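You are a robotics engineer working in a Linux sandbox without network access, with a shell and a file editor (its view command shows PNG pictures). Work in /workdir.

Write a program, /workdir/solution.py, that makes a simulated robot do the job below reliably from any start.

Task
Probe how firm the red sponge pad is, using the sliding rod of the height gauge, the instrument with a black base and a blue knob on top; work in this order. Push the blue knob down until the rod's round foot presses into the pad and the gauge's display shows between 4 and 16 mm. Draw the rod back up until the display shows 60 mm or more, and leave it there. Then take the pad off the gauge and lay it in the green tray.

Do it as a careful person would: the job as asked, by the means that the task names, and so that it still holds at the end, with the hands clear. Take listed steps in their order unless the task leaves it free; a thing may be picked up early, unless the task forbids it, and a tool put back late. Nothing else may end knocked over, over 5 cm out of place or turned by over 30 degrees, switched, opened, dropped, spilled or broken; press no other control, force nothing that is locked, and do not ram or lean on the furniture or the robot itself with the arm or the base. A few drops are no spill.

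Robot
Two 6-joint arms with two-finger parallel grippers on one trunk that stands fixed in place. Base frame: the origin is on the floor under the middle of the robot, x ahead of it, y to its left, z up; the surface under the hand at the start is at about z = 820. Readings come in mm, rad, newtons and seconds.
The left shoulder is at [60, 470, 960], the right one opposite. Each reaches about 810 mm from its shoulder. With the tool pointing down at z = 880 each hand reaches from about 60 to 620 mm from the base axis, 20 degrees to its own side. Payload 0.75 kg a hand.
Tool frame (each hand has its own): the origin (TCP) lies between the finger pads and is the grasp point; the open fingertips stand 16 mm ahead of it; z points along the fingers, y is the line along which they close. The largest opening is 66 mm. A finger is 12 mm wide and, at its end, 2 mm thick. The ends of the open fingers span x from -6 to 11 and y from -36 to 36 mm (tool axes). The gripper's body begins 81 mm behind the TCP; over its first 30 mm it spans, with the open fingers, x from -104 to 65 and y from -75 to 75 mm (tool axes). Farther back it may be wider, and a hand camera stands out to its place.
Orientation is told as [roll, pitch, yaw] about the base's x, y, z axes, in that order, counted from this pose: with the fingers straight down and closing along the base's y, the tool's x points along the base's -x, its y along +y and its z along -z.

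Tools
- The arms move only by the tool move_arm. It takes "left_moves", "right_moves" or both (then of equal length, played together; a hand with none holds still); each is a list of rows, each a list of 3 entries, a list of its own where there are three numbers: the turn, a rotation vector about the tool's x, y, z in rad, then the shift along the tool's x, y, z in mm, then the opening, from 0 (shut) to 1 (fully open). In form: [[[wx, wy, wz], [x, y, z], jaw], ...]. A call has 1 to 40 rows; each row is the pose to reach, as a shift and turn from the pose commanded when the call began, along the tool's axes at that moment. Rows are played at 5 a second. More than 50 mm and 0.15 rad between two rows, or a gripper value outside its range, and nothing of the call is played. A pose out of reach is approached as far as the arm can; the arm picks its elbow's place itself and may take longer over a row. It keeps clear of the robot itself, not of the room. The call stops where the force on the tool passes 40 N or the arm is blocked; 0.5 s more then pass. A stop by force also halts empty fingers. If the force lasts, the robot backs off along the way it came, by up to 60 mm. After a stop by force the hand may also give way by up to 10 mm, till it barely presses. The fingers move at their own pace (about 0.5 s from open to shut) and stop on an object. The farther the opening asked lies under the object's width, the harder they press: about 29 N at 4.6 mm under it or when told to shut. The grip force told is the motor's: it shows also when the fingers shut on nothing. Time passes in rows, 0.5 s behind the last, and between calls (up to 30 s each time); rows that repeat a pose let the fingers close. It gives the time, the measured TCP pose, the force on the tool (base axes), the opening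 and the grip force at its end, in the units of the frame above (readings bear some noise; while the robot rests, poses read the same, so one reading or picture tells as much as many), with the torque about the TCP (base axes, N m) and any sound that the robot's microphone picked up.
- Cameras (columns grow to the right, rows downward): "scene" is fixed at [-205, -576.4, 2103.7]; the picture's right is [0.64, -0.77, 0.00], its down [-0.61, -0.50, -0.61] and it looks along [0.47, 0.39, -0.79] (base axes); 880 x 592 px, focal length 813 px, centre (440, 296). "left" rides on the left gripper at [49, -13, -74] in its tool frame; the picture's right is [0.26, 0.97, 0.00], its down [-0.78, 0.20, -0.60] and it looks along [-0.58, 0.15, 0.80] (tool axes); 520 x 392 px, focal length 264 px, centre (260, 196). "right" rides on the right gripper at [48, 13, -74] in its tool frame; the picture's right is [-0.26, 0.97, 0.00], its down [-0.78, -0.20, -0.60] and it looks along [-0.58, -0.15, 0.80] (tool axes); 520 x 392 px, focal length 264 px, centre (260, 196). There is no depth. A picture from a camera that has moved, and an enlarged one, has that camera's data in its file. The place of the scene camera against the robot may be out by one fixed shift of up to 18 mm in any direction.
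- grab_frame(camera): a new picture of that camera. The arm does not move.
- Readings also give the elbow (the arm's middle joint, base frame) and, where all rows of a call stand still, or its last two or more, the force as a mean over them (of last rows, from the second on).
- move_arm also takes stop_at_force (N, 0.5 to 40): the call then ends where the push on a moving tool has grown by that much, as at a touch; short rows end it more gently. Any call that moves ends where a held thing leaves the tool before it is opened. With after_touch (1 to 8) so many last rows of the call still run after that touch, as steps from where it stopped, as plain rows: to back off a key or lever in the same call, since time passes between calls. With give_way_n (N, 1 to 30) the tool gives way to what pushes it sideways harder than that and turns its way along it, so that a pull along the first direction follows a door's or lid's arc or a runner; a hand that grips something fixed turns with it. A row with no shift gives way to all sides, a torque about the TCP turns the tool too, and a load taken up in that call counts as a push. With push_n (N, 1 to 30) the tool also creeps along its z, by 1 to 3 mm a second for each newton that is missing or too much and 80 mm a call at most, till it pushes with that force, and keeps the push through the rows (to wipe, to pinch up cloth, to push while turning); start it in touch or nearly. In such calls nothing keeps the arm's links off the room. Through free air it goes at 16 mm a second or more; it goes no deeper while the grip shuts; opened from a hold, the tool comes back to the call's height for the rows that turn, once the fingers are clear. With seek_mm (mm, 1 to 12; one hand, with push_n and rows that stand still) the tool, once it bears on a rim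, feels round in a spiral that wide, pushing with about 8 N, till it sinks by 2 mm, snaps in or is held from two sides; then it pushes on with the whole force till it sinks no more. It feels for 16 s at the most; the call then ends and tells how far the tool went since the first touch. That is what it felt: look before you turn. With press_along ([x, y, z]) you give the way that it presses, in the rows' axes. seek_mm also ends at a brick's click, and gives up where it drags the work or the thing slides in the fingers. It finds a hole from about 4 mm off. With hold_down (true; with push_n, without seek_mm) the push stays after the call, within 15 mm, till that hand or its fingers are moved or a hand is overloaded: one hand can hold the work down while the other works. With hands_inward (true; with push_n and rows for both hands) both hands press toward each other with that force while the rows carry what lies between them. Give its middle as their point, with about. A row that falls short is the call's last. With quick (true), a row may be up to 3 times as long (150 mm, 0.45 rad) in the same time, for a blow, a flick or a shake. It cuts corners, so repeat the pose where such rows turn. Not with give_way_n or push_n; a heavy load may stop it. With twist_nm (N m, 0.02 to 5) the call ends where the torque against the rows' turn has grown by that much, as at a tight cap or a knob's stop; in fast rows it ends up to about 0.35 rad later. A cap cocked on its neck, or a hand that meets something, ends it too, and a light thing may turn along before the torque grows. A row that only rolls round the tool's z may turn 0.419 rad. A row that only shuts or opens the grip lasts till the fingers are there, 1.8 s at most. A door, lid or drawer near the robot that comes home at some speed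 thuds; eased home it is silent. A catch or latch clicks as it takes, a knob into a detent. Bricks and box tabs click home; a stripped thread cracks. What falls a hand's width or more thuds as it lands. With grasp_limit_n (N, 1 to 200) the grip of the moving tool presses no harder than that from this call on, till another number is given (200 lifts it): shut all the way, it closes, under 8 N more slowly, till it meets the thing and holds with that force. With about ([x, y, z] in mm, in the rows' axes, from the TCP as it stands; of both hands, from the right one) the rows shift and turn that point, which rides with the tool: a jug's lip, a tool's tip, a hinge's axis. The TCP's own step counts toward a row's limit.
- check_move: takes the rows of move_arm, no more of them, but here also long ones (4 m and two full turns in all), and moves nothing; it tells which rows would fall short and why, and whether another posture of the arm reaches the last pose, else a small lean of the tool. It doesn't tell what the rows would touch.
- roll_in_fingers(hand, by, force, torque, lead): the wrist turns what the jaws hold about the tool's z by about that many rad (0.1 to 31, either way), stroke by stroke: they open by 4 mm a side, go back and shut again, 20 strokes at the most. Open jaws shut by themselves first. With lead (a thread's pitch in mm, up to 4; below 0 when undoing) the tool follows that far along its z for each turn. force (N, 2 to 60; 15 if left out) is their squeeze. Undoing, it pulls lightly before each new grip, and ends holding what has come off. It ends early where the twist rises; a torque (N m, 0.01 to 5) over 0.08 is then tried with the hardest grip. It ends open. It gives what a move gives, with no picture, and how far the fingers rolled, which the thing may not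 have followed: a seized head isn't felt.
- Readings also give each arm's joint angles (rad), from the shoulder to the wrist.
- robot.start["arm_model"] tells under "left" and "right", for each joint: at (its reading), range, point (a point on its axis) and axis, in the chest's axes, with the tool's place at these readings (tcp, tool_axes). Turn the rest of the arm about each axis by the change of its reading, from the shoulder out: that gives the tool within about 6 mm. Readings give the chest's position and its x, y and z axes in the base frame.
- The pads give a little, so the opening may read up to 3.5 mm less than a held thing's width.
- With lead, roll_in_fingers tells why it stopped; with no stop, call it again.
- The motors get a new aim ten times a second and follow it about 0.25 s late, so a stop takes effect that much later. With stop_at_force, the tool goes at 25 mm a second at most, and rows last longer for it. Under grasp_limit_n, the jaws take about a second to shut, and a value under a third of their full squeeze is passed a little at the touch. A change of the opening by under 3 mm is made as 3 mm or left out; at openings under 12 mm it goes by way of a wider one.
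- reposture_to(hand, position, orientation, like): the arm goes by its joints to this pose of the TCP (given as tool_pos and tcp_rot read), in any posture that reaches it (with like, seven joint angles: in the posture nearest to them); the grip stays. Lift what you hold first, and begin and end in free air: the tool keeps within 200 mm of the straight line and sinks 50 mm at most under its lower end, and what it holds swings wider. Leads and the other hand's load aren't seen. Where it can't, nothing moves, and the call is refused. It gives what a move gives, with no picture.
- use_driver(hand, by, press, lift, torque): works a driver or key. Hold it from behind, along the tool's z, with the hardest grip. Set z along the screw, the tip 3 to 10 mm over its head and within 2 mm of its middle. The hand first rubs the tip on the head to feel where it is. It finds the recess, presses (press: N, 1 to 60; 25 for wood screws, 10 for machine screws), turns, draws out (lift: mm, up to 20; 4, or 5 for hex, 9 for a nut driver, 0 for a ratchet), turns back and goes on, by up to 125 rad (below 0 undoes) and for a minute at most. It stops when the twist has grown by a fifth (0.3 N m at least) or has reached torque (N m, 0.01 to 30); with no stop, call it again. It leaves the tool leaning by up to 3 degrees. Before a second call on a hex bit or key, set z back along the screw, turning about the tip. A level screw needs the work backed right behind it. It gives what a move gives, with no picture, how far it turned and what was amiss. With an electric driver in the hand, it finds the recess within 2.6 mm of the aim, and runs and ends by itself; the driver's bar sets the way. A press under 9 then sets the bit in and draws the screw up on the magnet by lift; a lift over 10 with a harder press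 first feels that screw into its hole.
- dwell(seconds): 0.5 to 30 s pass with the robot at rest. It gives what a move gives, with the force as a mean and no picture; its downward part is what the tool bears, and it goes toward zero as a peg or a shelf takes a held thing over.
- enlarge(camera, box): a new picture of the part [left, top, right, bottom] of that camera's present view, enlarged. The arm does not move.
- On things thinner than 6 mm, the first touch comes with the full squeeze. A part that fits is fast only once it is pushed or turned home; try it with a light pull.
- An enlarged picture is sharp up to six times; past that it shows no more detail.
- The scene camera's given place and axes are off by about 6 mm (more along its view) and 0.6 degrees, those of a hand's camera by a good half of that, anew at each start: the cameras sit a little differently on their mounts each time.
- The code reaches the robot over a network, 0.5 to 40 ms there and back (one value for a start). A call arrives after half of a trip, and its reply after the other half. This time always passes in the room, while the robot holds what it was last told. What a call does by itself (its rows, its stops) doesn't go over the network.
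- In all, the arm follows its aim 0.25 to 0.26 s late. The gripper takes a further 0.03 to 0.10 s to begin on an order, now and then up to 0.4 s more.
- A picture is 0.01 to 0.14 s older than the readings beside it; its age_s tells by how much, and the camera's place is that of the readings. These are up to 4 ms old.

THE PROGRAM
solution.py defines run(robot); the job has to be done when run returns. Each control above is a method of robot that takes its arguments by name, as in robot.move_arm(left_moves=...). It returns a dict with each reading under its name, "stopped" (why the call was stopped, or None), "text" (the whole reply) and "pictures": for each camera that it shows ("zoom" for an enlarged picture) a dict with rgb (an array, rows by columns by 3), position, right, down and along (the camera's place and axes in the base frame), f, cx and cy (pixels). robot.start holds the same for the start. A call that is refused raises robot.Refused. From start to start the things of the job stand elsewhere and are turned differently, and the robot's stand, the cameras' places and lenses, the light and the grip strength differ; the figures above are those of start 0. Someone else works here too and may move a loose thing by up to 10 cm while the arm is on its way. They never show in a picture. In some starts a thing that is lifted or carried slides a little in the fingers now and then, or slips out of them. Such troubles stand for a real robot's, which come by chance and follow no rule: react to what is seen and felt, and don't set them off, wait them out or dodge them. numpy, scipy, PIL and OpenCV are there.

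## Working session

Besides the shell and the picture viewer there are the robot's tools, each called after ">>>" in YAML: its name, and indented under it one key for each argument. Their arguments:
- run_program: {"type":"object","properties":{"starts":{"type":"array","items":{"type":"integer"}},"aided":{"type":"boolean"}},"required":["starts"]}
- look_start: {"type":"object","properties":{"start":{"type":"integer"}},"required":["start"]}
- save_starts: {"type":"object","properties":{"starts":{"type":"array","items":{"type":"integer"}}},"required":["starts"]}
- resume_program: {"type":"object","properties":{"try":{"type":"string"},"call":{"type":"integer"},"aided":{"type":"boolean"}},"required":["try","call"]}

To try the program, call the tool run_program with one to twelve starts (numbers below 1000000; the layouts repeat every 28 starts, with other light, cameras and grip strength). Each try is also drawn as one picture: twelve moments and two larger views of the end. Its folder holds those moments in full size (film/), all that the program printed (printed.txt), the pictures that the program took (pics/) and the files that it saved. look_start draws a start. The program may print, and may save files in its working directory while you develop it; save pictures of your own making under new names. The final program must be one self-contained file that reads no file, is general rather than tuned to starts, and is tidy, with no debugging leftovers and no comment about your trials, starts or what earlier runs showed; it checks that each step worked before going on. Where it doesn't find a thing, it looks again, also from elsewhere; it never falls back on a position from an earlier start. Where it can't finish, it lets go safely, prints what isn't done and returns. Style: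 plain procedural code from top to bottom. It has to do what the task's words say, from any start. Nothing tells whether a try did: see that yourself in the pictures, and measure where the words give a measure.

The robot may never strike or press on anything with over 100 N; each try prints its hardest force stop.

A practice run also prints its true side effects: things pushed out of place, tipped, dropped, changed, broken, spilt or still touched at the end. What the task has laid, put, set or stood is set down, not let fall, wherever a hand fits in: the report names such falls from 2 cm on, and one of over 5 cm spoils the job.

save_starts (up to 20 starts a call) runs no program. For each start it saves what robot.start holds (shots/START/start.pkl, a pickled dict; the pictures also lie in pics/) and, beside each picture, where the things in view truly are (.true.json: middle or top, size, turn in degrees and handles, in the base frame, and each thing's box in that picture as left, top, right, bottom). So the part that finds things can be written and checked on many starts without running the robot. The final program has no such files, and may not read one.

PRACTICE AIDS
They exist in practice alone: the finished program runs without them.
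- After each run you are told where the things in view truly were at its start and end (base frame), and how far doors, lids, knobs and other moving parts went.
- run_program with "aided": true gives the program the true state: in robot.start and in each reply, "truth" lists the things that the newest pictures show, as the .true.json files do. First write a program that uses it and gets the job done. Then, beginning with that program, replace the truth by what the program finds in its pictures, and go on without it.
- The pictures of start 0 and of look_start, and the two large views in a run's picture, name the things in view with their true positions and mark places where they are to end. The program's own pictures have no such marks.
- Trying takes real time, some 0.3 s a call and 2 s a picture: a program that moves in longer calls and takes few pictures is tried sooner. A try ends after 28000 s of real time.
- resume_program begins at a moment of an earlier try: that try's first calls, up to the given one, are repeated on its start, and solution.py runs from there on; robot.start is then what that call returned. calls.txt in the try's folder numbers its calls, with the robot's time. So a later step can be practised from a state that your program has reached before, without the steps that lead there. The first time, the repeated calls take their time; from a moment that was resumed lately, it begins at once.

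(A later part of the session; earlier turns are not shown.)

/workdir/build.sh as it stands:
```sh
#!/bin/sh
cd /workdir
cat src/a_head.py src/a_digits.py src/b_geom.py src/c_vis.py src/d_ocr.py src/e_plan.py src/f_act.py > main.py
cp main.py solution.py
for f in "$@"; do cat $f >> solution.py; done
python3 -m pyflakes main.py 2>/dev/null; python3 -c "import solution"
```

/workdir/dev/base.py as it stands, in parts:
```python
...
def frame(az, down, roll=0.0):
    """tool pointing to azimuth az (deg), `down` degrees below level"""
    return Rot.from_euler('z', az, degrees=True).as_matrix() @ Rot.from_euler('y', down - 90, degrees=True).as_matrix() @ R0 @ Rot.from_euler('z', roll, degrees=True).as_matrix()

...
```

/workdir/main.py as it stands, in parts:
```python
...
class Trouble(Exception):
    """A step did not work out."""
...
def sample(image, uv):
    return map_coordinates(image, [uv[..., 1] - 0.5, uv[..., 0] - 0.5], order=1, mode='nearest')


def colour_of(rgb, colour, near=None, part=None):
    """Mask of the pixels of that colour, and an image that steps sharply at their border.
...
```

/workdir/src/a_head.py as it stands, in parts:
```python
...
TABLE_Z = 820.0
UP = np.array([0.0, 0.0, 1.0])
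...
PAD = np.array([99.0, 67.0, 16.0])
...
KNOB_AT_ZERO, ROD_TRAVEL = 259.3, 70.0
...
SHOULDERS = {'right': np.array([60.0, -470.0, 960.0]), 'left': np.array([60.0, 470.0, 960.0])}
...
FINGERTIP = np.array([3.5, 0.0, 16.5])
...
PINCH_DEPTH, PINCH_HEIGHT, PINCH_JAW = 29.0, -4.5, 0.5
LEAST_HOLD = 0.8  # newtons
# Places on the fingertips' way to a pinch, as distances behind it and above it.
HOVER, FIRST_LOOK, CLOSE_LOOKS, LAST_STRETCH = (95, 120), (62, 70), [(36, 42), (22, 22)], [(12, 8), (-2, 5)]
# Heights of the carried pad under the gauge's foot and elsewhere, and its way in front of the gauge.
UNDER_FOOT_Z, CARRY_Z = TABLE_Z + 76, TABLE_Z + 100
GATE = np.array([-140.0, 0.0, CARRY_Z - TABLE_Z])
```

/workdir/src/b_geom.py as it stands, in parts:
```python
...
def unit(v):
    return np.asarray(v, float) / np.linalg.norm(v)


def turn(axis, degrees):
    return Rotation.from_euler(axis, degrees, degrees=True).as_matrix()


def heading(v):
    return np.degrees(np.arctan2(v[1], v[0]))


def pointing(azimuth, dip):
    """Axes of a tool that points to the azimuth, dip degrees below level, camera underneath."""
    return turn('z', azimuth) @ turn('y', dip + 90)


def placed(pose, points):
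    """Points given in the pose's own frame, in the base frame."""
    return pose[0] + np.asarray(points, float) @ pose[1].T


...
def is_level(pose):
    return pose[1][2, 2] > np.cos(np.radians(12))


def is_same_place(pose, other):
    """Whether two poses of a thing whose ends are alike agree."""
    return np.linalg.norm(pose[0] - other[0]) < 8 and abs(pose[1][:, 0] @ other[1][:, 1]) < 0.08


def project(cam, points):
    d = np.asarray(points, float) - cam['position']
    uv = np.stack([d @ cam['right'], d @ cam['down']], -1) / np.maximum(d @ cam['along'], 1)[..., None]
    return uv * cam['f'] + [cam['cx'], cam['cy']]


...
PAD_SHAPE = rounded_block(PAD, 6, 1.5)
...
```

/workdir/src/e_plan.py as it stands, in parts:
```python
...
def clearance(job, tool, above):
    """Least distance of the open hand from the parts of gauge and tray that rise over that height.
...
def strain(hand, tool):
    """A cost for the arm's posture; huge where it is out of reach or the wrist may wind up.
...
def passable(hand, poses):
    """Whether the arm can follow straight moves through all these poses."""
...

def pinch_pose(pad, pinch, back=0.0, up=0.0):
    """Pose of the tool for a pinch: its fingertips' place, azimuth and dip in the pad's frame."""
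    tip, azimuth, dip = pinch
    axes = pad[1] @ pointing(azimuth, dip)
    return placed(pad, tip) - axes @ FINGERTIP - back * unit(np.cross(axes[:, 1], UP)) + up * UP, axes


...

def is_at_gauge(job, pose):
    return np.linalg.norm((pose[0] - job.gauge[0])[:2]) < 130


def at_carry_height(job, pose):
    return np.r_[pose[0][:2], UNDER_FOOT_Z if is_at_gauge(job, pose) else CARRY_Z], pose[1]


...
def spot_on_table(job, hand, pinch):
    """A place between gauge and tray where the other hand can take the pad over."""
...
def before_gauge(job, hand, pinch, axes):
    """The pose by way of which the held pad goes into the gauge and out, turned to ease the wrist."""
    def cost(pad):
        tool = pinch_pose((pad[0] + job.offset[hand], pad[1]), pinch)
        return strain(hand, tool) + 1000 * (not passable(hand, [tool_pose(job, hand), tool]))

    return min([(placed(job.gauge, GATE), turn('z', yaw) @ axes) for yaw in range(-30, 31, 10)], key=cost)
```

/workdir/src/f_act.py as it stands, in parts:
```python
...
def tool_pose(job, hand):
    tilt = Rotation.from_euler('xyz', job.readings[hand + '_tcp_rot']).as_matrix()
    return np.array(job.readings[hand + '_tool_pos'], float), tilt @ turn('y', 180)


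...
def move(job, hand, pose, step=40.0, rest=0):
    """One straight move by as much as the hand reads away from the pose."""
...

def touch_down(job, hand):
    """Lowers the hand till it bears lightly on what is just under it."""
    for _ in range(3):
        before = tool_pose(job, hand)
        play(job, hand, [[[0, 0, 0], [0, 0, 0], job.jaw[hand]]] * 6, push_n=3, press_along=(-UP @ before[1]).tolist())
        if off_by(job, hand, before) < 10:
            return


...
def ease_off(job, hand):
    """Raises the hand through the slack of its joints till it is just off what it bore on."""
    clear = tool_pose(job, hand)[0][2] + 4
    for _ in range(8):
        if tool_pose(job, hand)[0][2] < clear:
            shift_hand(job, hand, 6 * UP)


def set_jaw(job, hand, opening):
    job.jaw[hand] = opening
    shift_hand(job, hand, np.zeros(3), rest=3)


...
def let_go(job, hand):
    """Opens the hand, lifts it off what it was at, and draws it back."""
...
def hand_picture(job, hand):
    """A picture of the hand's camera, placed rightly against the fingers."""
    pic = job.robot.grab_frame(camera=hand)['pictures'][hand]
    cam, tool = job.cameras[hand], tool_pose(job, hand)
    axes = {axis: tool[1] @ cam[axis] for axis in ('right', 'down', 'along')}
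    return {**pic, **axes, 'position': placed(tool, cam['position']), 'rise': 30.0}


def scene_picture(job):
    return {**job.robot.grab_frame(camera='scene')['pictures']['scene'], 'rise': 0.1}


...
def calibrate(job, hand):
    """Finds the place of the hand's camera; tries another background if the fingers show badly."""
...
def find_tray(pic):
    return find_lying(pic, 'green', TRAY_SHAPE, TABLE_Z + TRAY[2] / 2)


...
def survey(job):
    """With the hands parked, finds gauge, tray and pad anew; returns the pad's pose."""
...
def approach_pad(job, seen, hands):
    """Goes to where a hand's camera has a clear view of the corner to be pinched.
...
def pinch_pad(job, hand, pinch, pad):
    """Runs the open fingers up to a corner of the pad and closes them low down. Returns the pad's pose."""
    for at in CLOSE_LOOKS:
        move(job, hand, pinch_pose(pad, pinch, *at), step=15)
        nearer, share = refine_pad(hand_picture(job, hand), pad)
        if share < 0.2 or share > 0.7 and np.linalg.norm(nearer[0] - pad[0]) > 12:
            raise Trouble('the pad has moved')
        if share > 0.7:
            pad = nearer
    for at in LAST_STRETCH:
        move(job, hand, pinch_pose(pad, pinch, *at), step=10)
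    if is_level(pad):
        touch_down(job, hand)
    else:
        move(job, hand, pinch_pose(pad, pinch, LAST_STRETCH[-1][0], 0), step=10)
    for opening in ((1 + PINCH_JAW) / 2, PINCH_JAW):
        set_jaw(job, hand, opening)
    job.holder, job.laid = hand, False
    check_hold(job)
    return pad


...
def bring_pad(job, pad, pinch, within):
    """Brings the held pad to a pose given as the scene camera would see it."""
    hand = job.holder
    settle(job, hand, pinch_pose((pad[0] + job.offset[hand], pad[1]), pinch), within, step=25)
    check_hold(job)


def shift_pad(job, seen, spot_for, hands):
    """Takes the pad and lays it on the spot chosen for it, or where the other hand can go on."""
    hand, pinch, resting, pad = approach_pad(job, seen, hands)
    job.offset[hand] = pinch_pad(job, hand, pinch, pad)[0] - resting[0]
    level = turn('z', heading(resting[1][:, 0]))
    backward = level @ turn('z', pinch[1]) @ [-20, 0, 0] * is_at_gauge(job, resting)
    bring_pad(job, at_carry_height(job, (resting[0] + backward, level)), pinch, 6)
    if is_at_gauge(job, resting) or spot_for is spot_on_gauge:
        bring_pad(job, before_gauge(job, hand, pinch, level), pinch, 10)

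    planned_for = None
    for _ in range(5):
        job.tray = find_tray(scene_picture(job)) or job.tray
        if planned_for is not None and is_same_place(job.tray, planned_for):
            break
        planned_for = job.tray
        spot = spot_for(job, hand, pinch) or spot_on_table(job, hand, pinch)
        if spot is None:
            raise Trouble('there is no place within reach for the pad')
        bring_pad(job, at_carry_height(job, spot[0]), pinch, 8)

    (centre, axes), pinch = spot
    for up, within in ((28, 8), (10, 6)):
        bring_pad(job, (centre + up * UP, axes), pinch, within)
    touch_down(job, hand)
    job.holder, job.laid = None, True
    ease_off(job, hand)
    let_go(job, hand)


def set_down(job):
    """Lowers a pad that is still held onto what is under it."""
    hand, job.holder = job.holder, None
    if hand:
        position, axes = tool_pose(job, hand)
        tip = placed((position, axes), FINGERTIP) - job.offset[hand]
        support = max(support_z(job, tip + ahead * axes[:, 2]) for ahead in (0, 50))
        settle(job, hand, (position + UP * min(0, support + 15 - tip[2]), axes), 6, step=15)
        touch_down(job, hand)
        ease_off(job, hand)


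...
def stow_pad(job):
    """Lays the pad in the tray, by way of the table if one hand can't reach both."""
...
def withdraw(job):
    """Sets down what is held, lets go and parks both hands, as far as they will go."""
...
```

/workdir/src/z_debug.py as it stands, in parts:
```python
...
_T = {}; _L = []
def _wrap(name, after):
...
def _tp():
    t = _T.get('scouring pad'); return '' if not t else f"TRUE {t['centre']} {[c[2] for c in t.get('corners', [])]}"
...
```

```bash
cd /workdir && cat dev/t9.py && python3 - <<'E'
p='src/a_head.py'; s=open(p).read()
s=s.replace('''UNDER_FOOT_Z, CARRY_Z = TABLE_Z + 76, TABLE_Z + 100
GATE = np.array([-140.0, 0.0, CARRY_Z - TABLE_Z])
''','''UNDER_FOOT_Z, CARRY_Z = TABLE_Z + 76, TABLE_Z + 145
GATE = np.array([-140.0, 0.0, 100.0])
''')
s=s.replace("LEAST_HOLD = 0.8  # newtons\n","LEAST_HOLD = 0.8  # newtons\nOVERHANG = 86.0  # how far the pinched pad reaches beyond the fingertips\n")
open(p,'w').write(s)

p='src/e_plan.py'; s=open(p).read()
a=s.index('def pinch_pose'); b=s.index('def is_at_gauge')
s=s[:a]+'''def laid_flat(pad, pinch):
    """A leaning pad as it would lie if it swung down about the corner to be pinched."""
    if is_level(pad):
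        return pad
    normal, corner = pad[1][:, 2], np.sign(pinch[0]) * PAD / 2 * [1, 1, 0]
    axes = Rotation.from_rotvec(unit(np.cross(normal, UP)) * np.arccos(normal[2])).as_matrix() @ pad[1]
    return np.r_[(placed(pad, corner) - axes @ corner)[:2], underside(pad) + PAD[2] / 2], axes


def pinch_pose(pad, pinch, back=0.0, up=0.0):
    """Pose of the tool for a pinch: its fingertips' place, azimuth and dip in the flat pad's frame."""
    tip, azimuth, dip = pinch
    pad = laid_flat(pad, pinch)
    axes = pad[1] @ pointing(azimuth, dip)
    return placed(pad, tip) - axes @ FINGERTIP - back * ahead_of(axes) + up * UP, axes


def choose_pinch(job, pad, hands):
    """The room there is, the hand and the pinch for the best way to take the pad by a low corner."""
    options = []
    for hand, corner, dip in itertools.product(hands, itertools.product((1, -1), repeat=2), range(35, 91, 5)):
        tip = np.r_[corner * (PAD[:2] / 2 - PINCH_DEPTH / np.sqrt(2)), PINCH_HEIGHT]
        pinch = tip, heading(-np.array(corner)), dip
        raised = placed(pad, np.r_[corner, -1] * PAD / 2)[2] - underside(pad)
        tool, hover = pinch_pose(pad, pinch), pinch_pose(pad, pinch, *HOVER)
        gaps = [clearance(job, pinch_pose(pad, pinch, *at), underside(pad) + 8)
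                for at in [FIRST_LOOK, *CLOSE_LOOKS, *LAST_STRETCH, (0, 0), (20, 30)]]
        if raised < 28 and gaps[0] > 5 and passable(hand, [job.home[hand], hover, tool]):
            room = min(gaps)
            cost = strain(hand, tool) - 2 * min(room, 15) + 200 * (room < 0) + 0.3 * abs(dip - 65) + raised
            options.append((cost + 20 * hands.index(hand), room, hand, pinch))
    if not options:
        raise Trouble('the pad is out of reach')
    return min(options, key=lambda option: option[0])[1:]


'''+s[b:]
open(p,'w').write(s)

p='src/b_geom.py'; s=open(p).read()
s=s.replace('''def placed(pose, points):''','''def ahead_of(axes):
    """The level direction in which such a tool points."""
    return unit(np.cross(axes[:, 1], UP))


def placed(pose, points):''')
s+='''

def underside(pad):
    return placed(pad, PAD_SHAPE)[:, 2].min()
'''
open(p,'w').write(s)

p='src/f_act.py'; s=open(p).read()
s=s.replace('''    if is_level(pad):
        touch_down(job, hand)
    else:
        move(job, hand, pinch_pose(pad, pinch, LAST_STRETCH[-1][0], 0), step=10)
''','''    touch_down(job, hand)
''')
a=s.index('def shift_pad'); b=s.index('def set_down')
s=s[:a]+'''def sag_of(job):
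    """By how many degrees the held pad is seen to hang down from the fingertips."""
    pic, tool = hand_picture(job, job.holder), tool_pose(job, job.holder)
    angles = np.arange(0, 81, 5)
    ends = [placed(tool, FINGERTIP) + 0.7 * OVERHANG * (np.cos(angle) * ahead_of(tool[1]) - np.sin(angle) * UP)
            for angle in np.radians(angles)]
    return angles[sample(np.float32(colour_of(pic['rgb'], 'red')[0]), project(pic, ends)) > 0.5].max(initial=0)


def lay_pad(job, pad, pinch):
    """Lays the held pad down and lets go. One that hangs is let down in an arc about its far end."""
    hand, sag = job.holder, sag_of(job)
    for angle in np.radians([angle for angle in (70, 52, 35) if angle < sag + 5]):
        at = OVERHANG * (np.cos(angle) - 1), OVERHANG * np.sin(angle)
        move(job, hand, pinch_pose((pad[0] + job.offset[hand], pad[1]), pinch, *at), step=20)
    for up, within in ((28, 8), (10, 6)):
        bring_pad(job, (pad[0] + up * UP, pad[1]), pinch, within)
    touch_down(job, hand)
    job.holder, job.laid = None, True
    ease_off(job, hand)
    let_go(job, hand)


def shift_pad(job, seen, spot_for, hands):
    """Takes the pad and lays it on the spot chosen for it, or where the other hand can go on."""
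    hand, pinch, resting, pad = approach_pad(job, seen, hands)
    job.offset[hand] = pinch_pad(job, hand, pinch, pad)[0] - resting[0]
    centre, axes = laid_flat(resting, pinch)
    held = centre, turn('z', heading(axes[:, 0]))
    if is_at_gauge(job, held):
        backward = held[1] @ turn('z', pinch[1]) @ [-20, 0, 0]
        bring_pad(job, at_carry_height(job, (centre + backward, held[1])), pinch, 6)
        held = before_gauge(job, hand, pinch, held[1])
        bring_pad(job, held, pinch, 10)
    bring_pad(job, at_carry_height(job, held), pinch, 15)
    if spot_for is spot_on_gauge:
        bring_pad(job, before_gauge(job, hand, pinch, held[1]), pinch, 10)

    planned_for = None
    for _ in range(5):
        job.tray = find_tray(scene_picture(job)) or job.tray
        if planned_for is not None and is_same_place(job.tray, planned_for):
            break
        planned_for = job.tray
        spot = spot_for(job, hand, pinch) or spot_on_table(job, hand, pinch)
        if spot is None:
            raise Trouble('there is no place within reach for the pad')
        bring_pad(job, at_carry_height(job, spot[0]), pinch, 8)
    lay_pad(job, *spot)


'''+s[b:]
open(p,'w').write(s)
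E
cat >> src/z_debug.py <<'E'
_wrap('sag_of', lambda r, job: print(f" [{_T['n']}]   sag", r, _tp()))
E
./build.sh src/z_debug.py && python3 dev/t9.py | cut -c1-170
```

```text
import sys,pickle,numpy as np,time
sys.path.insert(0,'/workdir')
import main as M
from types import SimpleNamespace as NS
np.set_printoptions(suppress=True,precision=0)
for s in range(28):
    st=pickle.load(open(f'shots/{s}/start.pkl','rb')); pic={**st['pictures']['scene'],'rise':.1}
    job=NS(readings=dict(st),offset={h:np.zeros(3) for h in M.SHOULDERS}); job.home={h:M.tool_pose(job,h) for h in M.SHOULDERS}
    job.gauge=M.find_gauge(pic,68.7); job.tray=M.find_tray(pic); pad=M.find_pad(job,pic)
    t=time.time(); room,hand,pinch=M.choose_pinch(job,pad,['left','right']); t1=time.time()-t
    cur=M.pinch_pose(M.at_carry_height(job,pad),pinch,20,0); tp=M.tool_pose; M.tool_pose=lambda j,h:cur; cur=M.pinch_pose(M.before_gauge(job,hand,pinch,pad[1]),pinch)
    ok=M.passable(hand,[M.pinch_pose(pad,pinch),M.pinch_pose(M.at_carry_height(job,pad),pinch,20,0),cur])
    spot=M.spot_in_tray(job,hand,pinch); tag='tray'
    if spot is None: spot=M.spot_on_table(job,hand,pinch); tag='TABLE'
    M.tool_pose=tp
    o=f"{s} {hand} room {room:.0f} az {M.heading(M.pinch_pose(pad,pinch)[1][:,2]):.0f} dip {pinch[2]} out {ok} {M.heading(cur[1][:,2]):.0f} {tag}"
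    if spot: o+=f" {spot[0][0]} dip {spot[1][2]} room {M.room_in_tray(job,*spot[0]):.0f} strain {M.strain(hand,M.pinch_pose(*spot)):.0f}"
    if spot and tag=='TABLE':
        r,h,p=M.choose_pinch(job,spot[0],['left','right']); cur=M.pinch_pose(M.at_carry_height(job,spot[0]),p); M.tool_pose=lambda j,h:cur
        s2=M.spot_in_tray(job,h,p); M.tool_pose=tp
        o+=f" -> {h} dip {p[2]} room {r:.0f} {s2 and (s2[0][0],s2[1][2])}"
    print(o,f'{t1:.1f}s {time.time()-t-t1:.1f}s')
0 right room 20 az 44 dip 40 out True 44 tray [378.  23. 831.] dip 60 room 38 strain 0 0.1s 0.2s
1 right room 19 az 46 dip 40 out True 56 TABLE [377. -54. 828.] dip 45 room -232 strain 4 -> left dip 65 room 41 (array([387., 193., 831.]), 65) 0.1s 0.7s
2 right room 32 az 45 dip 35 out True 55 tray [334. 178. 831.] dip 55 room 35 strain 4 0.1s 0.2s
3 right room 16 az 45 dip 40 out True 55 TABLE [448. -73. 828.] dip 45 room -175 strain 4 -> left dip 65 room 40 (array([417., 186., 831.]), 65) 0.1s 0.7s
4 right room 21 az 46 dip 40 out True 56 tray [429. 145. 831.] dip 55 room 36 strain 4 0.1s 0.2s
5 right room 18 az 45 dip 40 out True 55 tray [345. 123. 831.] dip 60 room 32 strain 0 0.1s 0.2s
6 right room 16 az 45 dip 40 out True 45 tray [320. 129. 831.] dip 60 room 38 strain 2 0.1s 0.2s
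7 right room 20 az 46 dip 40 out True 46 tray [334.  29. 831.] dip 60 room 31 strain 2 0.1s 0.2s
8 right room 19 az 45 dip 40 out True 55 tray [398.  63. 831.] dip 60 room 36 strain 0 0.1s 0.2s
9 right room 19 az 45 dip 40 out True 55 tray [349. 168. 831.] dip 60 room 30 strain 4 0.1s 0.2s
10 right room 21 az 45 dip 40 out True 55 tray [413. 170. 831.] dip 55 room 34 strain 5 0.1s 0.2s
11 right room 16 az 45 dip 40 out True 55 tray [404. 123. 831.] dip 60 room 37 strain 2 0.1s 0.2s
12 right room 17 az 45 dip 40 out True 55 tray [379. 178. 831.] dip 55 room 35 strain 4 0.1s 0.2s
13 right room 23 az 45 dip 40 out True 55 tray [297. 155. 831.] dip 60 room 32 strain 3 0.1s 0.2s
14 right room 20 az 45 dip 40 out True 55 tray [315.  52. 831.] dip 60 room 43 strain 0 0.1s 0.2s
15 right room 20 az 45 dip 40 out True 55 tray [340. 176. 831.] dip 55 room 30 strain 4 0.1s 0.2s
16 right room 27 az 45 dip 35 out True 55 tray [357. 233. 831.] dip 40 room 29 strain 5 0.1s 0.1s
17 right room 17 az 44 dip 40 out True 44 tray [477. 111. 831.] dip 50 room 30 strain 2 0.1s 0.2s
18 right room 22 az 45 dip 40 out True 55 tray [465.  71. 831.] dip 60 room 41 strain 1 0.1s 0.2s
19 right room 20 az 45 dip 40 out True 55 tray [376. 121. 831.] dip 60 room 31 strain 1 0.1s 0.2s
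20 right room 19 az 45 dip 40 out True 55 tray [305.  88. 831.] dip 60 room 32 strain 0 0.1s 0.2s
21 right room 18 az 44 dip 40 out True 54 TABLE [441. -45. 828.] dip 45 room -196 strain 3 -> left dip 65 room 41 (array([400., 205., 831.]), 65) 0.1s 0.7s
22 right room 37 az 45 dip 35 out True 55 tray [291. 186. 831.] dip 55 room 30 strain 4 0.1s 0.1s
23 right room 28 az 45 dip 35 out True 55 TABLE [380. -76. 828.] dip 45 room -217 strain 4 -> left dip 65 room 49 (array([347., 215., 831.]), 65) 0.1s 0.6s
24 right room 21 az 45 dip 40 out True 55 tray [370. 176. 831.] dip 60 room 38 strain 5 0.1s 0.2s
25 right room 18 az 46 dip 40 out True 46 tray [413. 163. 831.] dip 50 room 30 strain 4 0.1s 0.2s
26 right room 16 az 45 dip 40 out True 55 tray [319.  -4. 831.] dip 60 room 31 strain 7 0.1s 0.2s
27 right room 20 az 45 dip 40 out True 55 tray [408.  75. 831.] dip 60 room 37 strain 2 0.1s 0.2s
```

```bash
cd /workdir && python3 - <<'E'
p='src/f_act.py'; s=open(p).read()
s=s.replace('''def lay_pad(job, pad, pinch):
    """Lays the held pad down and lets go. One that hangs is let down in an arc about its far end."""
    hand, sag = job.holder, sag_of(job)
    for angle in np.radians([angle for angle in (70, 52, 35) if angle < sag + 5]):
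''','''def lay_pad(job, pad, pinch, sag):
    """Lays the held pad down and lets go. One that sags is let down in an arc about its far end."""
    hand = job.holder
    for angle in np.radians([angle for angle in (70, 52, 35) if angle < sag and not is_at_gauge(job, pad)]):
''')
s=s.replace("    lay_pad(job, *spot)\n","    lay_pad(job, *spot, sag_of(job) + spot[1][2] - pinch[2])\n")
open(p,'w').write(s)
E
cat > dev/x5.py <<'E'
_S = {'swing': False}
_bring = bring_pad
def loosen(job, by):
    hand = job.holder
    rows = [[[0, 0, 0], [0, 0, 0], job.jaw[hand] + by], [[0, 0, 0], [0, 0, 0], job.jaw[hand]], [[0, 0, 0], [0, 0, 0], job.jaw[hand]]]
    job.readings.update(job.robot.move_arm(**{hand + '_moves': rows}))
def bring_pad(job, pad, pinch, within):
    _bring(job, pad, pinch, within)
    if _S['swing'] and pad[0][2] > 950:
        _S['swing'] = False
        for by in (0.06, 0.09, 0.12, 0.15):
            loosen(job, by)
            if sag_of(job) > 30 or job.readings[job.holder + '_grasp_force'] < 0.5: break
        print('SWING', by, _tp())
def scatter(job, rng):
    pad = survey(job)
    hand, pinch, resting, seen = approach_pad(job, pad, ['right', 'left'])
    job.offset[hand] = pinch_pad(job, hand, pinch, seen)[0] - resting[0]
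    centre, axes = laid_flat(resting, pinch); held = centre, turn('z', heading(axes[:, 0]))
    if is_at_gauge(job, held):
        bring_pad(job, at_carry_height(job, (centre + held[1] @ turn('z', pinch[1]) @ [-20, 0, 0], held[1])), pinch, 6)
        held = before_gauge(job, hand, pinch, held[1]); bring_pad(job, held, pinch, 10)
    bring_pad(job, at_carry_height(job, held), pinch, 15)
    for _ in range(200):
        kind = rng.choice(['base', 'side', 'end'], p=[.3, .4, .3]); off = rng.uniform(-45, 35)
        if kind == 'base': c = placed(job.gauge, [-68 - rng.uniform(8, 45), rng.uniform(-30, 80), 0])
        elif kind == 'side': c = placed(job.tray, [rng.uniform(-120, 120), rng.choice([-1, 1]) * (91 + off), 0])
        else: c = placed(job.tray, [rng.choice([-1, 1]) * (126 + off), rng.uniform(-85, 85), 0])
        c[2] = 930 if kind == 'base' else rng.uniform(920, 965)
        goal = c, turn('z', heading(c - SHOULDERS[hand]) + rng.uniform(-40, 40) - pinch[1])
        tool = pinch_pose(goal, pinch)
        if 300 < c[0] < 480 and passable(hand, [tool_pose(job, hand), tool]) and clearance(job, tool, 830) > 8 and strain(hand, tool) < 8: break
    bring_pad(job, goal, pinch, 10)
    job.holder = None; job.laid = False
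    slow = rng.random() < 0.5
    if slow:
        for o in (0.58, 0.66, 0.74): set_jaw(job, hand, o)
    set_jaw(job, hand, 1.0)
    withdraw(job); scene_picture(job)
    print('DROP', kind, 'slow' * slow, f"[{_T['n']}]", _tp())
def run(robot):
    job = SimpleNamespace(
        robot=robot, readings=dict(robot.start), cameras={}, gauge=None, tray=None,
        jaw={hand: 1.0 for hand in SHOULDERS}, offset={hand: np.zeros(3) for hand in SHOULDERS},
        reading=ROD_TRAVEL, holder=None, laid=False)
    job.home = {hand: tool_pose(job, hand) for hand in SHOULDERS}
    for hand in SHOULDERS: calibrate(job, hand)
    rng = np.random.default_rng(int(robot.start['pictures']['scene']['rgb'].sum()) + SEED)
    for trial in range(NTRIAL):
        if trial == 0 and SWING: _S['swing'] = True
        else:
            try: scatter(job, rng)
            except Trouble as e: print('scatter:', e); withdraw(job); job.laid = False
        for k in range(4):
            try:
                stow_pad(job); print('OK', k, f"[{_T['n']}]", _tp()); break
            except (Trouble, robot.Refused) as e:
                print('T:', str(e)[:70], f"[{_T['n']}]"); withdraw(job)
        else:
            print('FAIL', _tp()); return
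SEED, NTRIAL, SWING = 0, 4, True
E
cat dev/x5.py src/z_debug.py > /tmp/x.py; ./build.sh /tmp/x.py
```

```text
(no output)
```

>>> run_program:
  starts: [0,2,5,8,11,13,17,20,25,27]
  aided: true

```text
start 0: the program ran to its end; ended at 295 s after 240 calls; force stops 0; side effects: none; picture: runs/019_start0/film.png
truly, at the start (base frame, mm): gauge plunger middle [533.0, -260.0, 1026.0], slid to 1.3 (shut 0.0, open 70.0); scouring pad middle [513.0, -260.0, 868.0]; green tray top [386.0, -3.0, 823.0], turned 85.0 degrees; height gauge middle [560.0, -260.0, 960.0], turned -90.0 degrees
truly, at the end (base frame, mm): gauge plunger middle [533.0, -260.0, 1026.0], slid to 1.5 (shut 0.0, open 70.0); scouring pad middle [310.0, 148.0, 847.0]; green tray top [410.0, -16.0, 823.0], turned 85.0 degrees; height gauge middle [560.0, -260.0, 960.0], turned -90.0 degrees
truly, parts that move: gauge plunger slides from 0 (shut) to 70 (open) mm: 1.3 at the start, 1.3 to 1.5 on the way, 1.5 at the end; round table index button slides from 0 (shut) to 4 (open) mm: -0 at the start, -0 to -0 on the way, -0 at the end; round table power switch turns from 0 (shut) to 90 (open) degrees: 0 at the start, 0 to 0 on the way, 0 at the end; scale power button slides from 0 (shut) to 4 (open) mm: -0 at the start, -0 to -0 on the way, -0 at the end; upper bench drawer slides from 0 (shut) to 360 (open) mm: 0 at the start, 0 to 0 on the way, 0 at the end; scale tare button slides from 0 (shut) to 4 (open) mm: -0 at the start, -0 to -0 on the way, -0 at the end
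SWING 0.12 TRUE [393.0, -268.0, 947.0] [954.0, 925.0, 940.0, 963.0]
The pad lies in the tray.
OK 0 [44] TRUE [396.0, 19.0, 832.0] [831.0, 833.0, 833.0, 833.0]
DROP base slow [68] TRUE [412.0, -218.0, 828.0] [829.0, 829.0, 829.0, 827.0]
The pad lies in the tray.
OK 0 [104] TRUE [393.0, -29.0, 832.0] [831.0, 833.0, 833.0, 833.0]
DROP base slow [128] TRUE [373.0, -287.0, 828.0] [827.0, 827.0, 827.0, 829.0]
The pad lies in the tray.
OK 0 [166] TRUE [398.0, 21.0, 832.0] [833.0, 831.0, 831.0, 831.0]
DROP end slow [191] TRUE [322.0, 144.0, 849.0] [866.0, 831.0, 831.0, 866.0]
T: the pad has moved [197]
T: the pad has moved [203]
T: the pad has moved [214]
T: the pad is not in the fingers [236]
FAIL TRUE [322.0, 144.0, 849.0] [866.0, 831.0, 831.0, 866.0]

start 2: the program ran to its end; ended at 142 s after 114 calls; force stops 0; side effects: none; picture: runs/019_start2/film.png
truly, at the start (base frame, mm): gauge plunger middle [533.0, -210.0, 1026.0], slid to 1.3 (shut 0.0, open 70.0); scouring pad middle [513.0, -210.0, 868.0]; green tray top [329.0, 198.0, 823.0], turned -88.0 degrees; green tray middle [329.0, 198.0, 840.0], turned -88.0 degrees
truly, at the end (base frame, mm): gauge plunger middle [533.0, -210.0, 1026.0], slid to 1.4 (shut 0.0, open 70.0); scouring pad middle [430.0, -159.0, 854.0]; green tray top [327.0, 195.0, 823.0], turned -88.0 degrees; green tray middle [327.0, 195.0, 840.0], turned -88.0 degrees
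truly, parts that move: gauge plunger slides from 0 (shut) to 70 (open) mm: 1.3 at the start, 1.3 to 1.4 on the way, 1.4 at the end; round table index button slides from 0 (shut) to 4 (open) mm: -0 at the start, -0 to -0 on the way, -0 at the end; upper bench drawer slides from 0 (shut) to 360 (open) mm: 0 at the start, 0 to 0 on the way, 0 at the end; round table power switch turns from 0 (shut) to 90 (open) degrees: 0 at the start, 0 to 0 on the way, 0 at the end; scale tare button slides from 0 (shut) to 4 (open) mm: -0 at the start, -0 to -0 on the way, -0 at the end; scale power button slides from 0 (shut) to 4 (open) mm: -0 at the start, -0 to -0 on the way, -0 at the end
SWING 0.09 TRUE [386.0, -207.0, 953.0] [956.0, 950.0, 952.0, 949.0]
The pad lies in the tray.
OK 0 [46] TRUE [321.0, 164.0, 832.0] [831.0, 833.0, 833.0, 833.0]
DROP base  [68] TRUE [434.0, -152.0, 848.0] [866.0, 831.0, 831.0, 864.0]
T: the pad is not in the fingers [86]
T: the pad is not where it was seen [94]
T: the pad is not where it was seen [102]
T: the pad is not where it was seen [110]
FAIL TRUE [430.0, -159.0, 854.0] [874.0, 835.0, 835.0, 874.0]

start 5: the program ran to its end; ended at 343 s after 296 calls; force stops 0; side effects: none; picture: runs/019_start5/film.png
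truly, at the start (base frame, mm): gauge plunger middle [533.0, -210.0, 1026.0], slid to 1.3 (shut 0.0, open 70.0); scouring pad middle [513.0, -210.0, 868.0]; green tray top [373.0, 121.0, 823.0], turned -23.0 degrees
truly, at the end (base frame, mm): gauge plunger middle [533.0, -210.0, 1026.0], slid to 1.5 (shut 0.0, open 70.0); scouring pad middle [407.0, 90.0, 832.0]; green tray top [382.0, 93.0, 823.0], turned -18.0 degrees
truly, parts that move: gauge plunger slides from 0 (shut) to 70 (open) mm: 1.3 at the start, 1.3 to 1.5 on the way, 1.5 at the end; round table index button slides from 0 (shut) to 4 (open) mm: -0 at the start, -0 to -0 on the way, -0 at the end; round table power switch turns from 0 (shut) to 90 (open) degrees: 0 at the start, 0 to 0 on the way, 0 at the end; small round table turns from 0 (shut) to 360 (open) degrees: -0 at the start, -0 to -0 on the way, -0 at the end; scale power button slides from 0 (shut) to 4 (open) mm: -0 at the start, -0 to -0 on the way, -0 at the end
SWING 0.15 TRUE [386.0, -203.0, 949.0] [950.0, 933.0, 942.0, 962.0]
The pad lies in the tray.
OK 0 [50] TRUE [330.0, 153.0, 832.0] [831.0, 833.0, 833.0, 833.0]
DROP side  [76] TRUE [411.0, 69.0, 832.0] [831.0, 833.0, 833.0, 833.0]
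The pad lies in the tray.
OK 0 [110] TRUE [399.0, 92.0, 832.0] [831.0, 833.0, 833.0, 833.0]
DROP end  [131] TRUE [459.0, -5.0, 868.0] [869.0, 868.0, 869.0, 867.0]
T: the pad is not in the fingers [148]
T: the pad is not in the fingers [171]
T: the pad is not in the fingers [193]
The pad lies in the tray.
OK 3 [234] TRUE [411.0, 79.0, 832.0] [831.0, 833.0, 833.0, 833.0]
DROP base slow [261] TRUE [372.0, -200.0, 828.0] [827.0, 827.0, 827.0, 829.0]
The pad lies in the tray.
OK 0 [296] TRUE [407.0, 90.0, 832.0] [833.0, 831.0, 831.0, 831.0]

start 8: the program ran to its end; ended at 199 s after 192 calls; force stops 0; side effects: none; picture: runs/019_start8/film.png
truly, at the start (base frame, mm): gauge plunger middle [583.0, -210.0, 1026.0], slid to 1.3 (shut 0.0, open 70.0); scouring pad middle [563.0, -210.0, 868.0]; green tray top [399.0, 48.0, 823.0], turned 139.0 degrees
truly, at the end (base frame, mm): gauge plunger middle [583.0, -210.0, 1026.0], slid to 1.5 (shut 0.0, open 70.0); scouring pad middle [400.0, 5.0, 832.0]; green tray top [377.0, 22.0, 823.0], turned 140.0 degrees
truly, parts that move: gauge plunger slides from 0 (shut) to 70 (open) mm: 1.3 at the start, 1.3 to 1.5 on the way, 1.5 at the end; round table index button slides from 0 (shut) to 4 (open) mm: -0 at the start, -0 to -0 on the way, -0 at the end; round table power switch turns from 0 (shut) to 90 (open) degrees: 0 at the start, 0 to 0 on the way, 0 at the end
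SWING 0.06 TRUE [437.0, -205.0, 950.0] [953.0, 943.0, 952.0, 948.0]
The pad lies in the tray.
OK 0 [47] TRUE [377.0, 61.0, 832.0] [831.0, 833.0, 833.0, 833.0]
scatter: the pad has moved
The pad lies in the tray.
OK 0 [95] TRUE [411.0, 22.0, 832.0] [831.0, 833.0, 833.0, 833.0]
scatter: the pad has moved
The pad lies in the tray.
OK 0 [146] TRUE [408.0, 14.0, 832.0] [831.0, 833.0, 833.0, 833.0]
scatter: the pad has moved
The pad lies in the tray.
OK 0 [192] TRUE [400.0, 5.0, 832.0] [831.0, 833.0, 833.0, 833.0]

start 11: the program ran to its end; ended at 185 s after 156 calls; force stops 0; side effects: scourer was dropped, not set down; scouring pad was let fall 10 cm into its place; picture: runs/019_start11/film.png
truly, at the start (base frame, mm): gauge plunger middle [533.0, -210.0, 1026.0], slid to 1.3 (shut 0.0, open 70.0); scouring pad middle [513.0, -210.0, 868.0]; green tray top [379.0, 108.0, 823.0], turned 77.0 degrees
truly, at the end (base frame, mm): gauge plunger middle [533.0, -210.0, 1026.0], slid to 1.3 (shut 0.0, open 70.0); scouring pad middle [314.0, 75.0, 853.0]; green tray top [379.0, 105.0, 823.0], turned 77.0 degrees
truly, parts that move: gauge plunger slides from 0 (shut) to 70 (open) mm: 1.3 at the start, 1.3 to 1.3 on the way, 1.3 at the end; round table index button slides from 0 (shut) to 4 (open) mm: -0 at the start, -0 to -0 on the way, -0 at the end; round table power switch turns from 0 (shut) to 90 (open) degrees: 0 at the start, 0 to 0 on the way, 0 at the end; small round table turns from 0 (shut) to 360 (open) degrees: -0 at the start, -0 to -0 on the way, -0 at the end; scale power button slides from 0 (shut) to 4 (open) mm: -0 at the start, -0 to -0 on the way, -0 at the end
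SWING 0.06 TRUE [383.0, -214.0, 940.0] [949.0, 919.0, 936.0, 954.0]
The pad lies in the tray.
OK 0 [45] TRUE [396.0, 128.0, 832.0] [831.0, 833.0, 833.0, 833.0]
DROP end slow [69] TRUE [398.0, 31.0, 832.0] [831.0, 831.0, 831.0, 833.0]
The pad lies in the tray.
OK 0 [103] TRUE [387.0, 140.0, 832.0] [833.0, 831.0, 831.0, 831.0]
DROP side  [124] TRUE [314.0, 75.0, 853.0] [836.0, 847.0, 871.0, 863.0]
T: there is no room for the fingers at the pad [128]
T: there is no room for the fingers at the pad [136]
T: there is no room for the fingers at the pad [144]
T: there is no room for the fingers at the pad [152]
FAIL TRUE [314.0, 75.0, 853.0] [836.0, 847.0, 871.0, 863.0]

start 13: the program ran to its end; ended at 341 s after 283 calls; force stops 0; side effects: none; picture: runs/019_start13/film.png
truly, at the start (base frame, mm): gauge plunger middle [533.0, -210.0, 1026.0], slid to 1.3 (shut 0.0, open 70.0); scouring pad middle [513.0, -210.0, 868.0]; green tray top [332.0, 153.0, 823.0], turned -7.0 degrees
truly, at the end (base frame, mm): gauge plunger middle [533.0, -210.0, 1026.0], slid to 1.5 (shut 0.0, open 70.0); scouring pad middle [301.0, 168.0, 832.0]; green tray top [337.0, 149.0, 823.0], turned -6.0 degrees
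truly, parts that move: gauge plunger slides from 0 (shut) to 70 (open) mm: 1.3 at the start, 1.3 to 1.5 on the way, 1.5 at the end; round table index button slides from 0 (shut) to 4 (open) mm: -0 at the start, -0 to -0 on the way, -0 at the end; round table power switch turns from 0 (shut) to 90 (open) degrees: 0 at the start, 0 to 0 on the way, 0 at the end; upper bench drawer slides from 0 (shut) to 360 (open) mm: 0 at the start, 0 to 0 on the way, 0 at the end; small round table turns from 0 (shut) to 360 (open) degrees: -0 at the start, -0 to -0 on the way, -0 at the end
SWING 0.06 TRUE [380.0, -230.0, 917.0] [933.0, 900.0, 900.0, 934.0]
T: the pad is not in the fingers [25]
The pad lies in the tray.
OK 1 [100] TRUE [286.0, 159.0, 832.0] [833.0, 833.0, 833.0, 831.0]
DROP base  [126] TRUE [409.0, -168.0, 828.0] [827.0, 827.0, 827.0, 829.0]
The pad lies in the tray.
OK 0 [160] TRUE [370.0, 160.0, 832.0] [831.0, 831.0, 831.0, 833.0]
DROP base  [181] TRUE [382.0, -210.0, 828.0] [827.0, 829.0, 829.0, 829.0]
The pad lies in the tray.
OK 0 [218] TRUE [284.0, 171.0, 832.0] [831.0, 833.0, 833.0, 833.0]
DROP base slow [242] TRUE [424.0, -185.0, 847.0] [863.0, 843.0, 832.0, 849.0]
The pad lies in the tray.
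OK 0 [283] TRUE [301.0, 168.0, 832.0] [831.0, 833.0, 833.0, 833.0]

start 17: the program ran to its end; ended at 166 s after 148 calls; force stops 0; side effects: scourer on the floor; scourer was dropped, not set down; picture: runs/019_start17/film.png
truly, at the start (base frame, mm): gauge plunger middle [583.0, -260.0, 1026.0], slid to 1.3 (shut 0.0, open 70.0); scouring pad middle [563.0, -260.0, 868.0]; green tray top [430.0, 78.0, 823.0], turned -132.0 degrees
truly, at the end (base frame, mm): gauge plunger middle [583.0, -260.0, 1026.0], slid to 1.5 (shut 0.0, open 70.0); scouring pad middle [150.0, -252.0, 8.0]; green tray top [432.0, 74.0, 823.0], turned -133.0 degrees
truly, parts that move: gauge plunger slides from 0 (shut) to 70 (open) mm: 1.3 at the start, 1.3 to 1.5 on the way, 1.5 at the end; round table index button slides from 0 (shut) to 4 (open) mm: -0 at the start, -0 to -0 on the way, -0 at the end; round table power switch turns from 0 (shut) to 90 (open) degrees: 0 at the start, 0 to 0 on the way, 0 at the end; small round table turns from 0 (shut) to 360 (open) degrees: -0 at the start, -0 to -0 on the way, -0 at the end
SWING 0.06 TRUE [442.0, -255.0, 954.0] [948.0, 952.0, 951.0, 960.0]
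The pad lies in the tray.
OK 0 [50] TRUE [452.0, 123.0, 832.0] [831.0, 833.0, 833.0, 833.0]
DROP end  [72] TRUE [150.0, -252.0, 8.0] [9.0, 9.0, 9.0, 7.0]
T: the red pad is not to be seen [91]
T: the red pad is not to be seen [110]
T: the red pad is not to be seen [129]
T: the red pad is not to be seen [148]
FAIL TRUE [150.0, -252.0, 8.0] [9.0, 9.0, 9.0, 7.0]

start 20: the program ran to its end; ended at 367 s after 276 calls; force stops 0; side effects: scourer was dropped, not set down; scouring pad was let fall 7 cm into its place; picture: runs/019_start20/film.png
truly, at the start (base frame, mm): gauge plunger middle [533.0, -210.0, 1026.0], slid to 1.3 (shut 0.0, open 70.0); scouring pad middle [513.0, -210.0, 868.0]; green tray top [313.0, 63.0, 823.0], turned 80.0 degrees
truly, at the end (base frame, mm): gauge plunger middle [533.0, -210.0, 1026.0], slid to 1.5 (shut 0.0, open 70.0); scouring pad middle [439.0, -152.0, 848.0]; green tray top [330.0, 49.0, 823.0], turned 80.0 degrees; steel flange middle [637.0, 325.0, 891.0], turned -90.0 degrees
truly, parts that move: gauge plunger slides from 0 (shut) to 70 (open) mm: 1.3 at the start, 1.3 to 1.5 on the way, 1.5 at the end; round table index button slides from 0 (shut) to 4 (open) mm: -0 at the start, -0 to -0 on the way, -0 at the end; round table power switch turns from 0 (shut) to 90 (open) degrees: 0 at the start, 0 to 0 on the way, 0 at the end; scale power button slides from 0 (shut) to 4 (open) mm: -0 at the start, -0 to -0 on the way, -0 at the end; upper bench drawer slides from 0 (shut) to 360 (open) mm: 0 at the start, 0 to 0 on the way, 0 at the end
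SWING 0.06 TRUE [371.0, -242.0, 911.0] [929.0, 896.0, 898.0, 930.0]
The pad lies in the tray.
OK 0 [44] TRUE [278.0, 12.0, 832.0] [833.0, 831.0, 831.0, 831.0]
scatter: the pad is not in the fingers
The pad lies in the tray.
OK 0 [101] TRUE [313.0, 47.0, 832.0] [833.0, 831.0, 831.0, 831.0]
DROP side slow [126] TRUE [361.0, 8.0, 850.0] [867.0, 846.0, 836.0, 854.0]
T: the pad is not in the fingers [143]
The pad lies in the tray.
OK 1 [187] TRUE [326.0, 26.0, 832.0] [833.0, 833.0, 833.0, 831.0]
DROP base  [208] TRUE [439.0, -152.0, 848.0] [864.0, 832.0, 832.0, 864.0]
T: the pad shows differently from each side [225]
T: the pad shows differently from each side [242]
T: the pad shows differently from each side [259]
T: the pad shows differently from each side [276]
FAIL TRUE [439.0, -152.0, 848.0] [864.0, 832.0, 832.0, 864.0]

start 25: the program ran to its end; ended at 192 s after 148 calls; force stops 0; side effects: none; picture: runs/019_start25/film.png
truly, at the start (base frame, mm): gauge plunger middle [533.0, -260.0, 1026.0], slid to 1.3 (shut 0.0, open 70.0); scouring pad middle [513.0, -260.0, 868.0]; green tray top [390.0, 129.0, 823.0], turned 63.0 degrees; height gauge middle [560.0, -260.0, 960.0], turned -90.0 degrees
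truly, at the end (base frame, mm): gauge plunger middle [533.0, -260.0, 1026.0], slid to 1.4 (shut 0.0, open 70.0); scouring pad middle [364.0, 128.0, 832.0]; green tray top [390.0, 128.0, 823.0], turned 63.0 degrees; height gauge middle [560.0, -260.0, 960.0], turned -90.0 degrees
truly, parts that move: gauge plunger slides from 0 (shut) to 70 (open) mm: 1.3 at the start, 1.3 to 1.4 on the way, 1.4 at the end; round table index button slides from 0 (shut) to 4 (open) mm: -0 at the start, -0 to -0 on the way, -0 at the end; round table power switch turns from 0 (shut) to 90 (open) degrees: 0 at the start, 0 to 0 on the way, 0 at the end; small round table turns from 0 (shut) to 360 (open) degrees: -0 at the start, -0 to -0 on the way, -0 at the end
SWING 0.15 TRUE [387.0, -250.0, 955.0] [956.0, 941.0, 950.0, 966.0]
The pad lies in the tray.
OK 0 [54] TRUE [364.0, 128.0, 832.0] [831.0, 833.0, 833.0, 833.0]
scatter: the pad has moved
T: the pad has moved [89]
T: the pad has moved [101]
T: the pad has moved [123]
T: the pad shows differently from each side [148]
FAIL TRUE [364.0, 128.0, 832.0] [831.0, 833.0, 833.0, 833.0]

start 27: the program ran to its end; ended at 246 s after 210 calls; force stops 0; side effects: none; picture: runs/019_start27/film.png
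truly, at the start (base frame, mm): gauge plunger middle [583.0, -210.0, 1026.0], slid to 1.3 (shut 0.0, open 70.0); scouring pad middle [563.0, -210.0, 868.0]; green tray top [398.0, 62.0, 823.0], turned 113.0 degrees
truly, at the end (base frame, mm): gauge plunger middle [583.0, -210.0, 1026.0], slid to 1.5 (shut 0.0, open 70.0); scouring pad middle [404.0, -49.0, 860.0]; green tray top [413.0, 78.0, 823.0], turned 113.0 degrees
truly, parts that move: gauge plunger slides from 0 (shut) to 70 (open) mm: 1.3 at the start, 1.3 to 1.5 on the way, 1.5 at the end; round table index button slides from 0 (shut) to 4 (open) mm: -0 at the start, -0 to -0 on the way, -0 at the end; round table power switch turns from 0 (shut) to 90 (open) degrees: 0 at the start, 0 to 0 on the way, 0 at the end; upper bench drawer slides from 0 (shut) to 360 (open) mm: 0 at the start, 0 to 0 on the way, 0 at the end
SWING 0.06 TRUE [439.0, -204.0, 949.0] [955.0, 942.0, 949.0, 949.0]
The pad lies in the tray.
OK 0 [44] TRUE [400.0, 83.0, 832.0] [831.0, 833.0, 833.0, 833.0]
DROP base slow [68] TRUE [433.0, -291.0, 828.0] [829.0, 827.0, 827.0, 827.0]
The pad lies in the tray.
OK 0 [107] TRUE [415.0, 25.0, 832.0] [831.0, 831.0, 831.0, 833.0]
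scatter: the pad has moved
The pad lies in the tray.
OK 0 [154] TRUE [420.0, 30.0, 832.0] [831.0, 831.0, 831.0, 833.0]
DROP end slow [178] TRUE [404.0, -49.0, 860.0] [884.0, 836.0, 836.0, 884.0]
T: there is no room for the fingers at the pad [182]
T: there is no room for the fingers at the pad [190]
T: there is no room for the fingers at the pad [197]
T: there is no room for the fingers at the pad [206]
FAIL TRUE [404.0, -49.0, 860.0] [884.0, 836.0, 836.0, 884.0]
```

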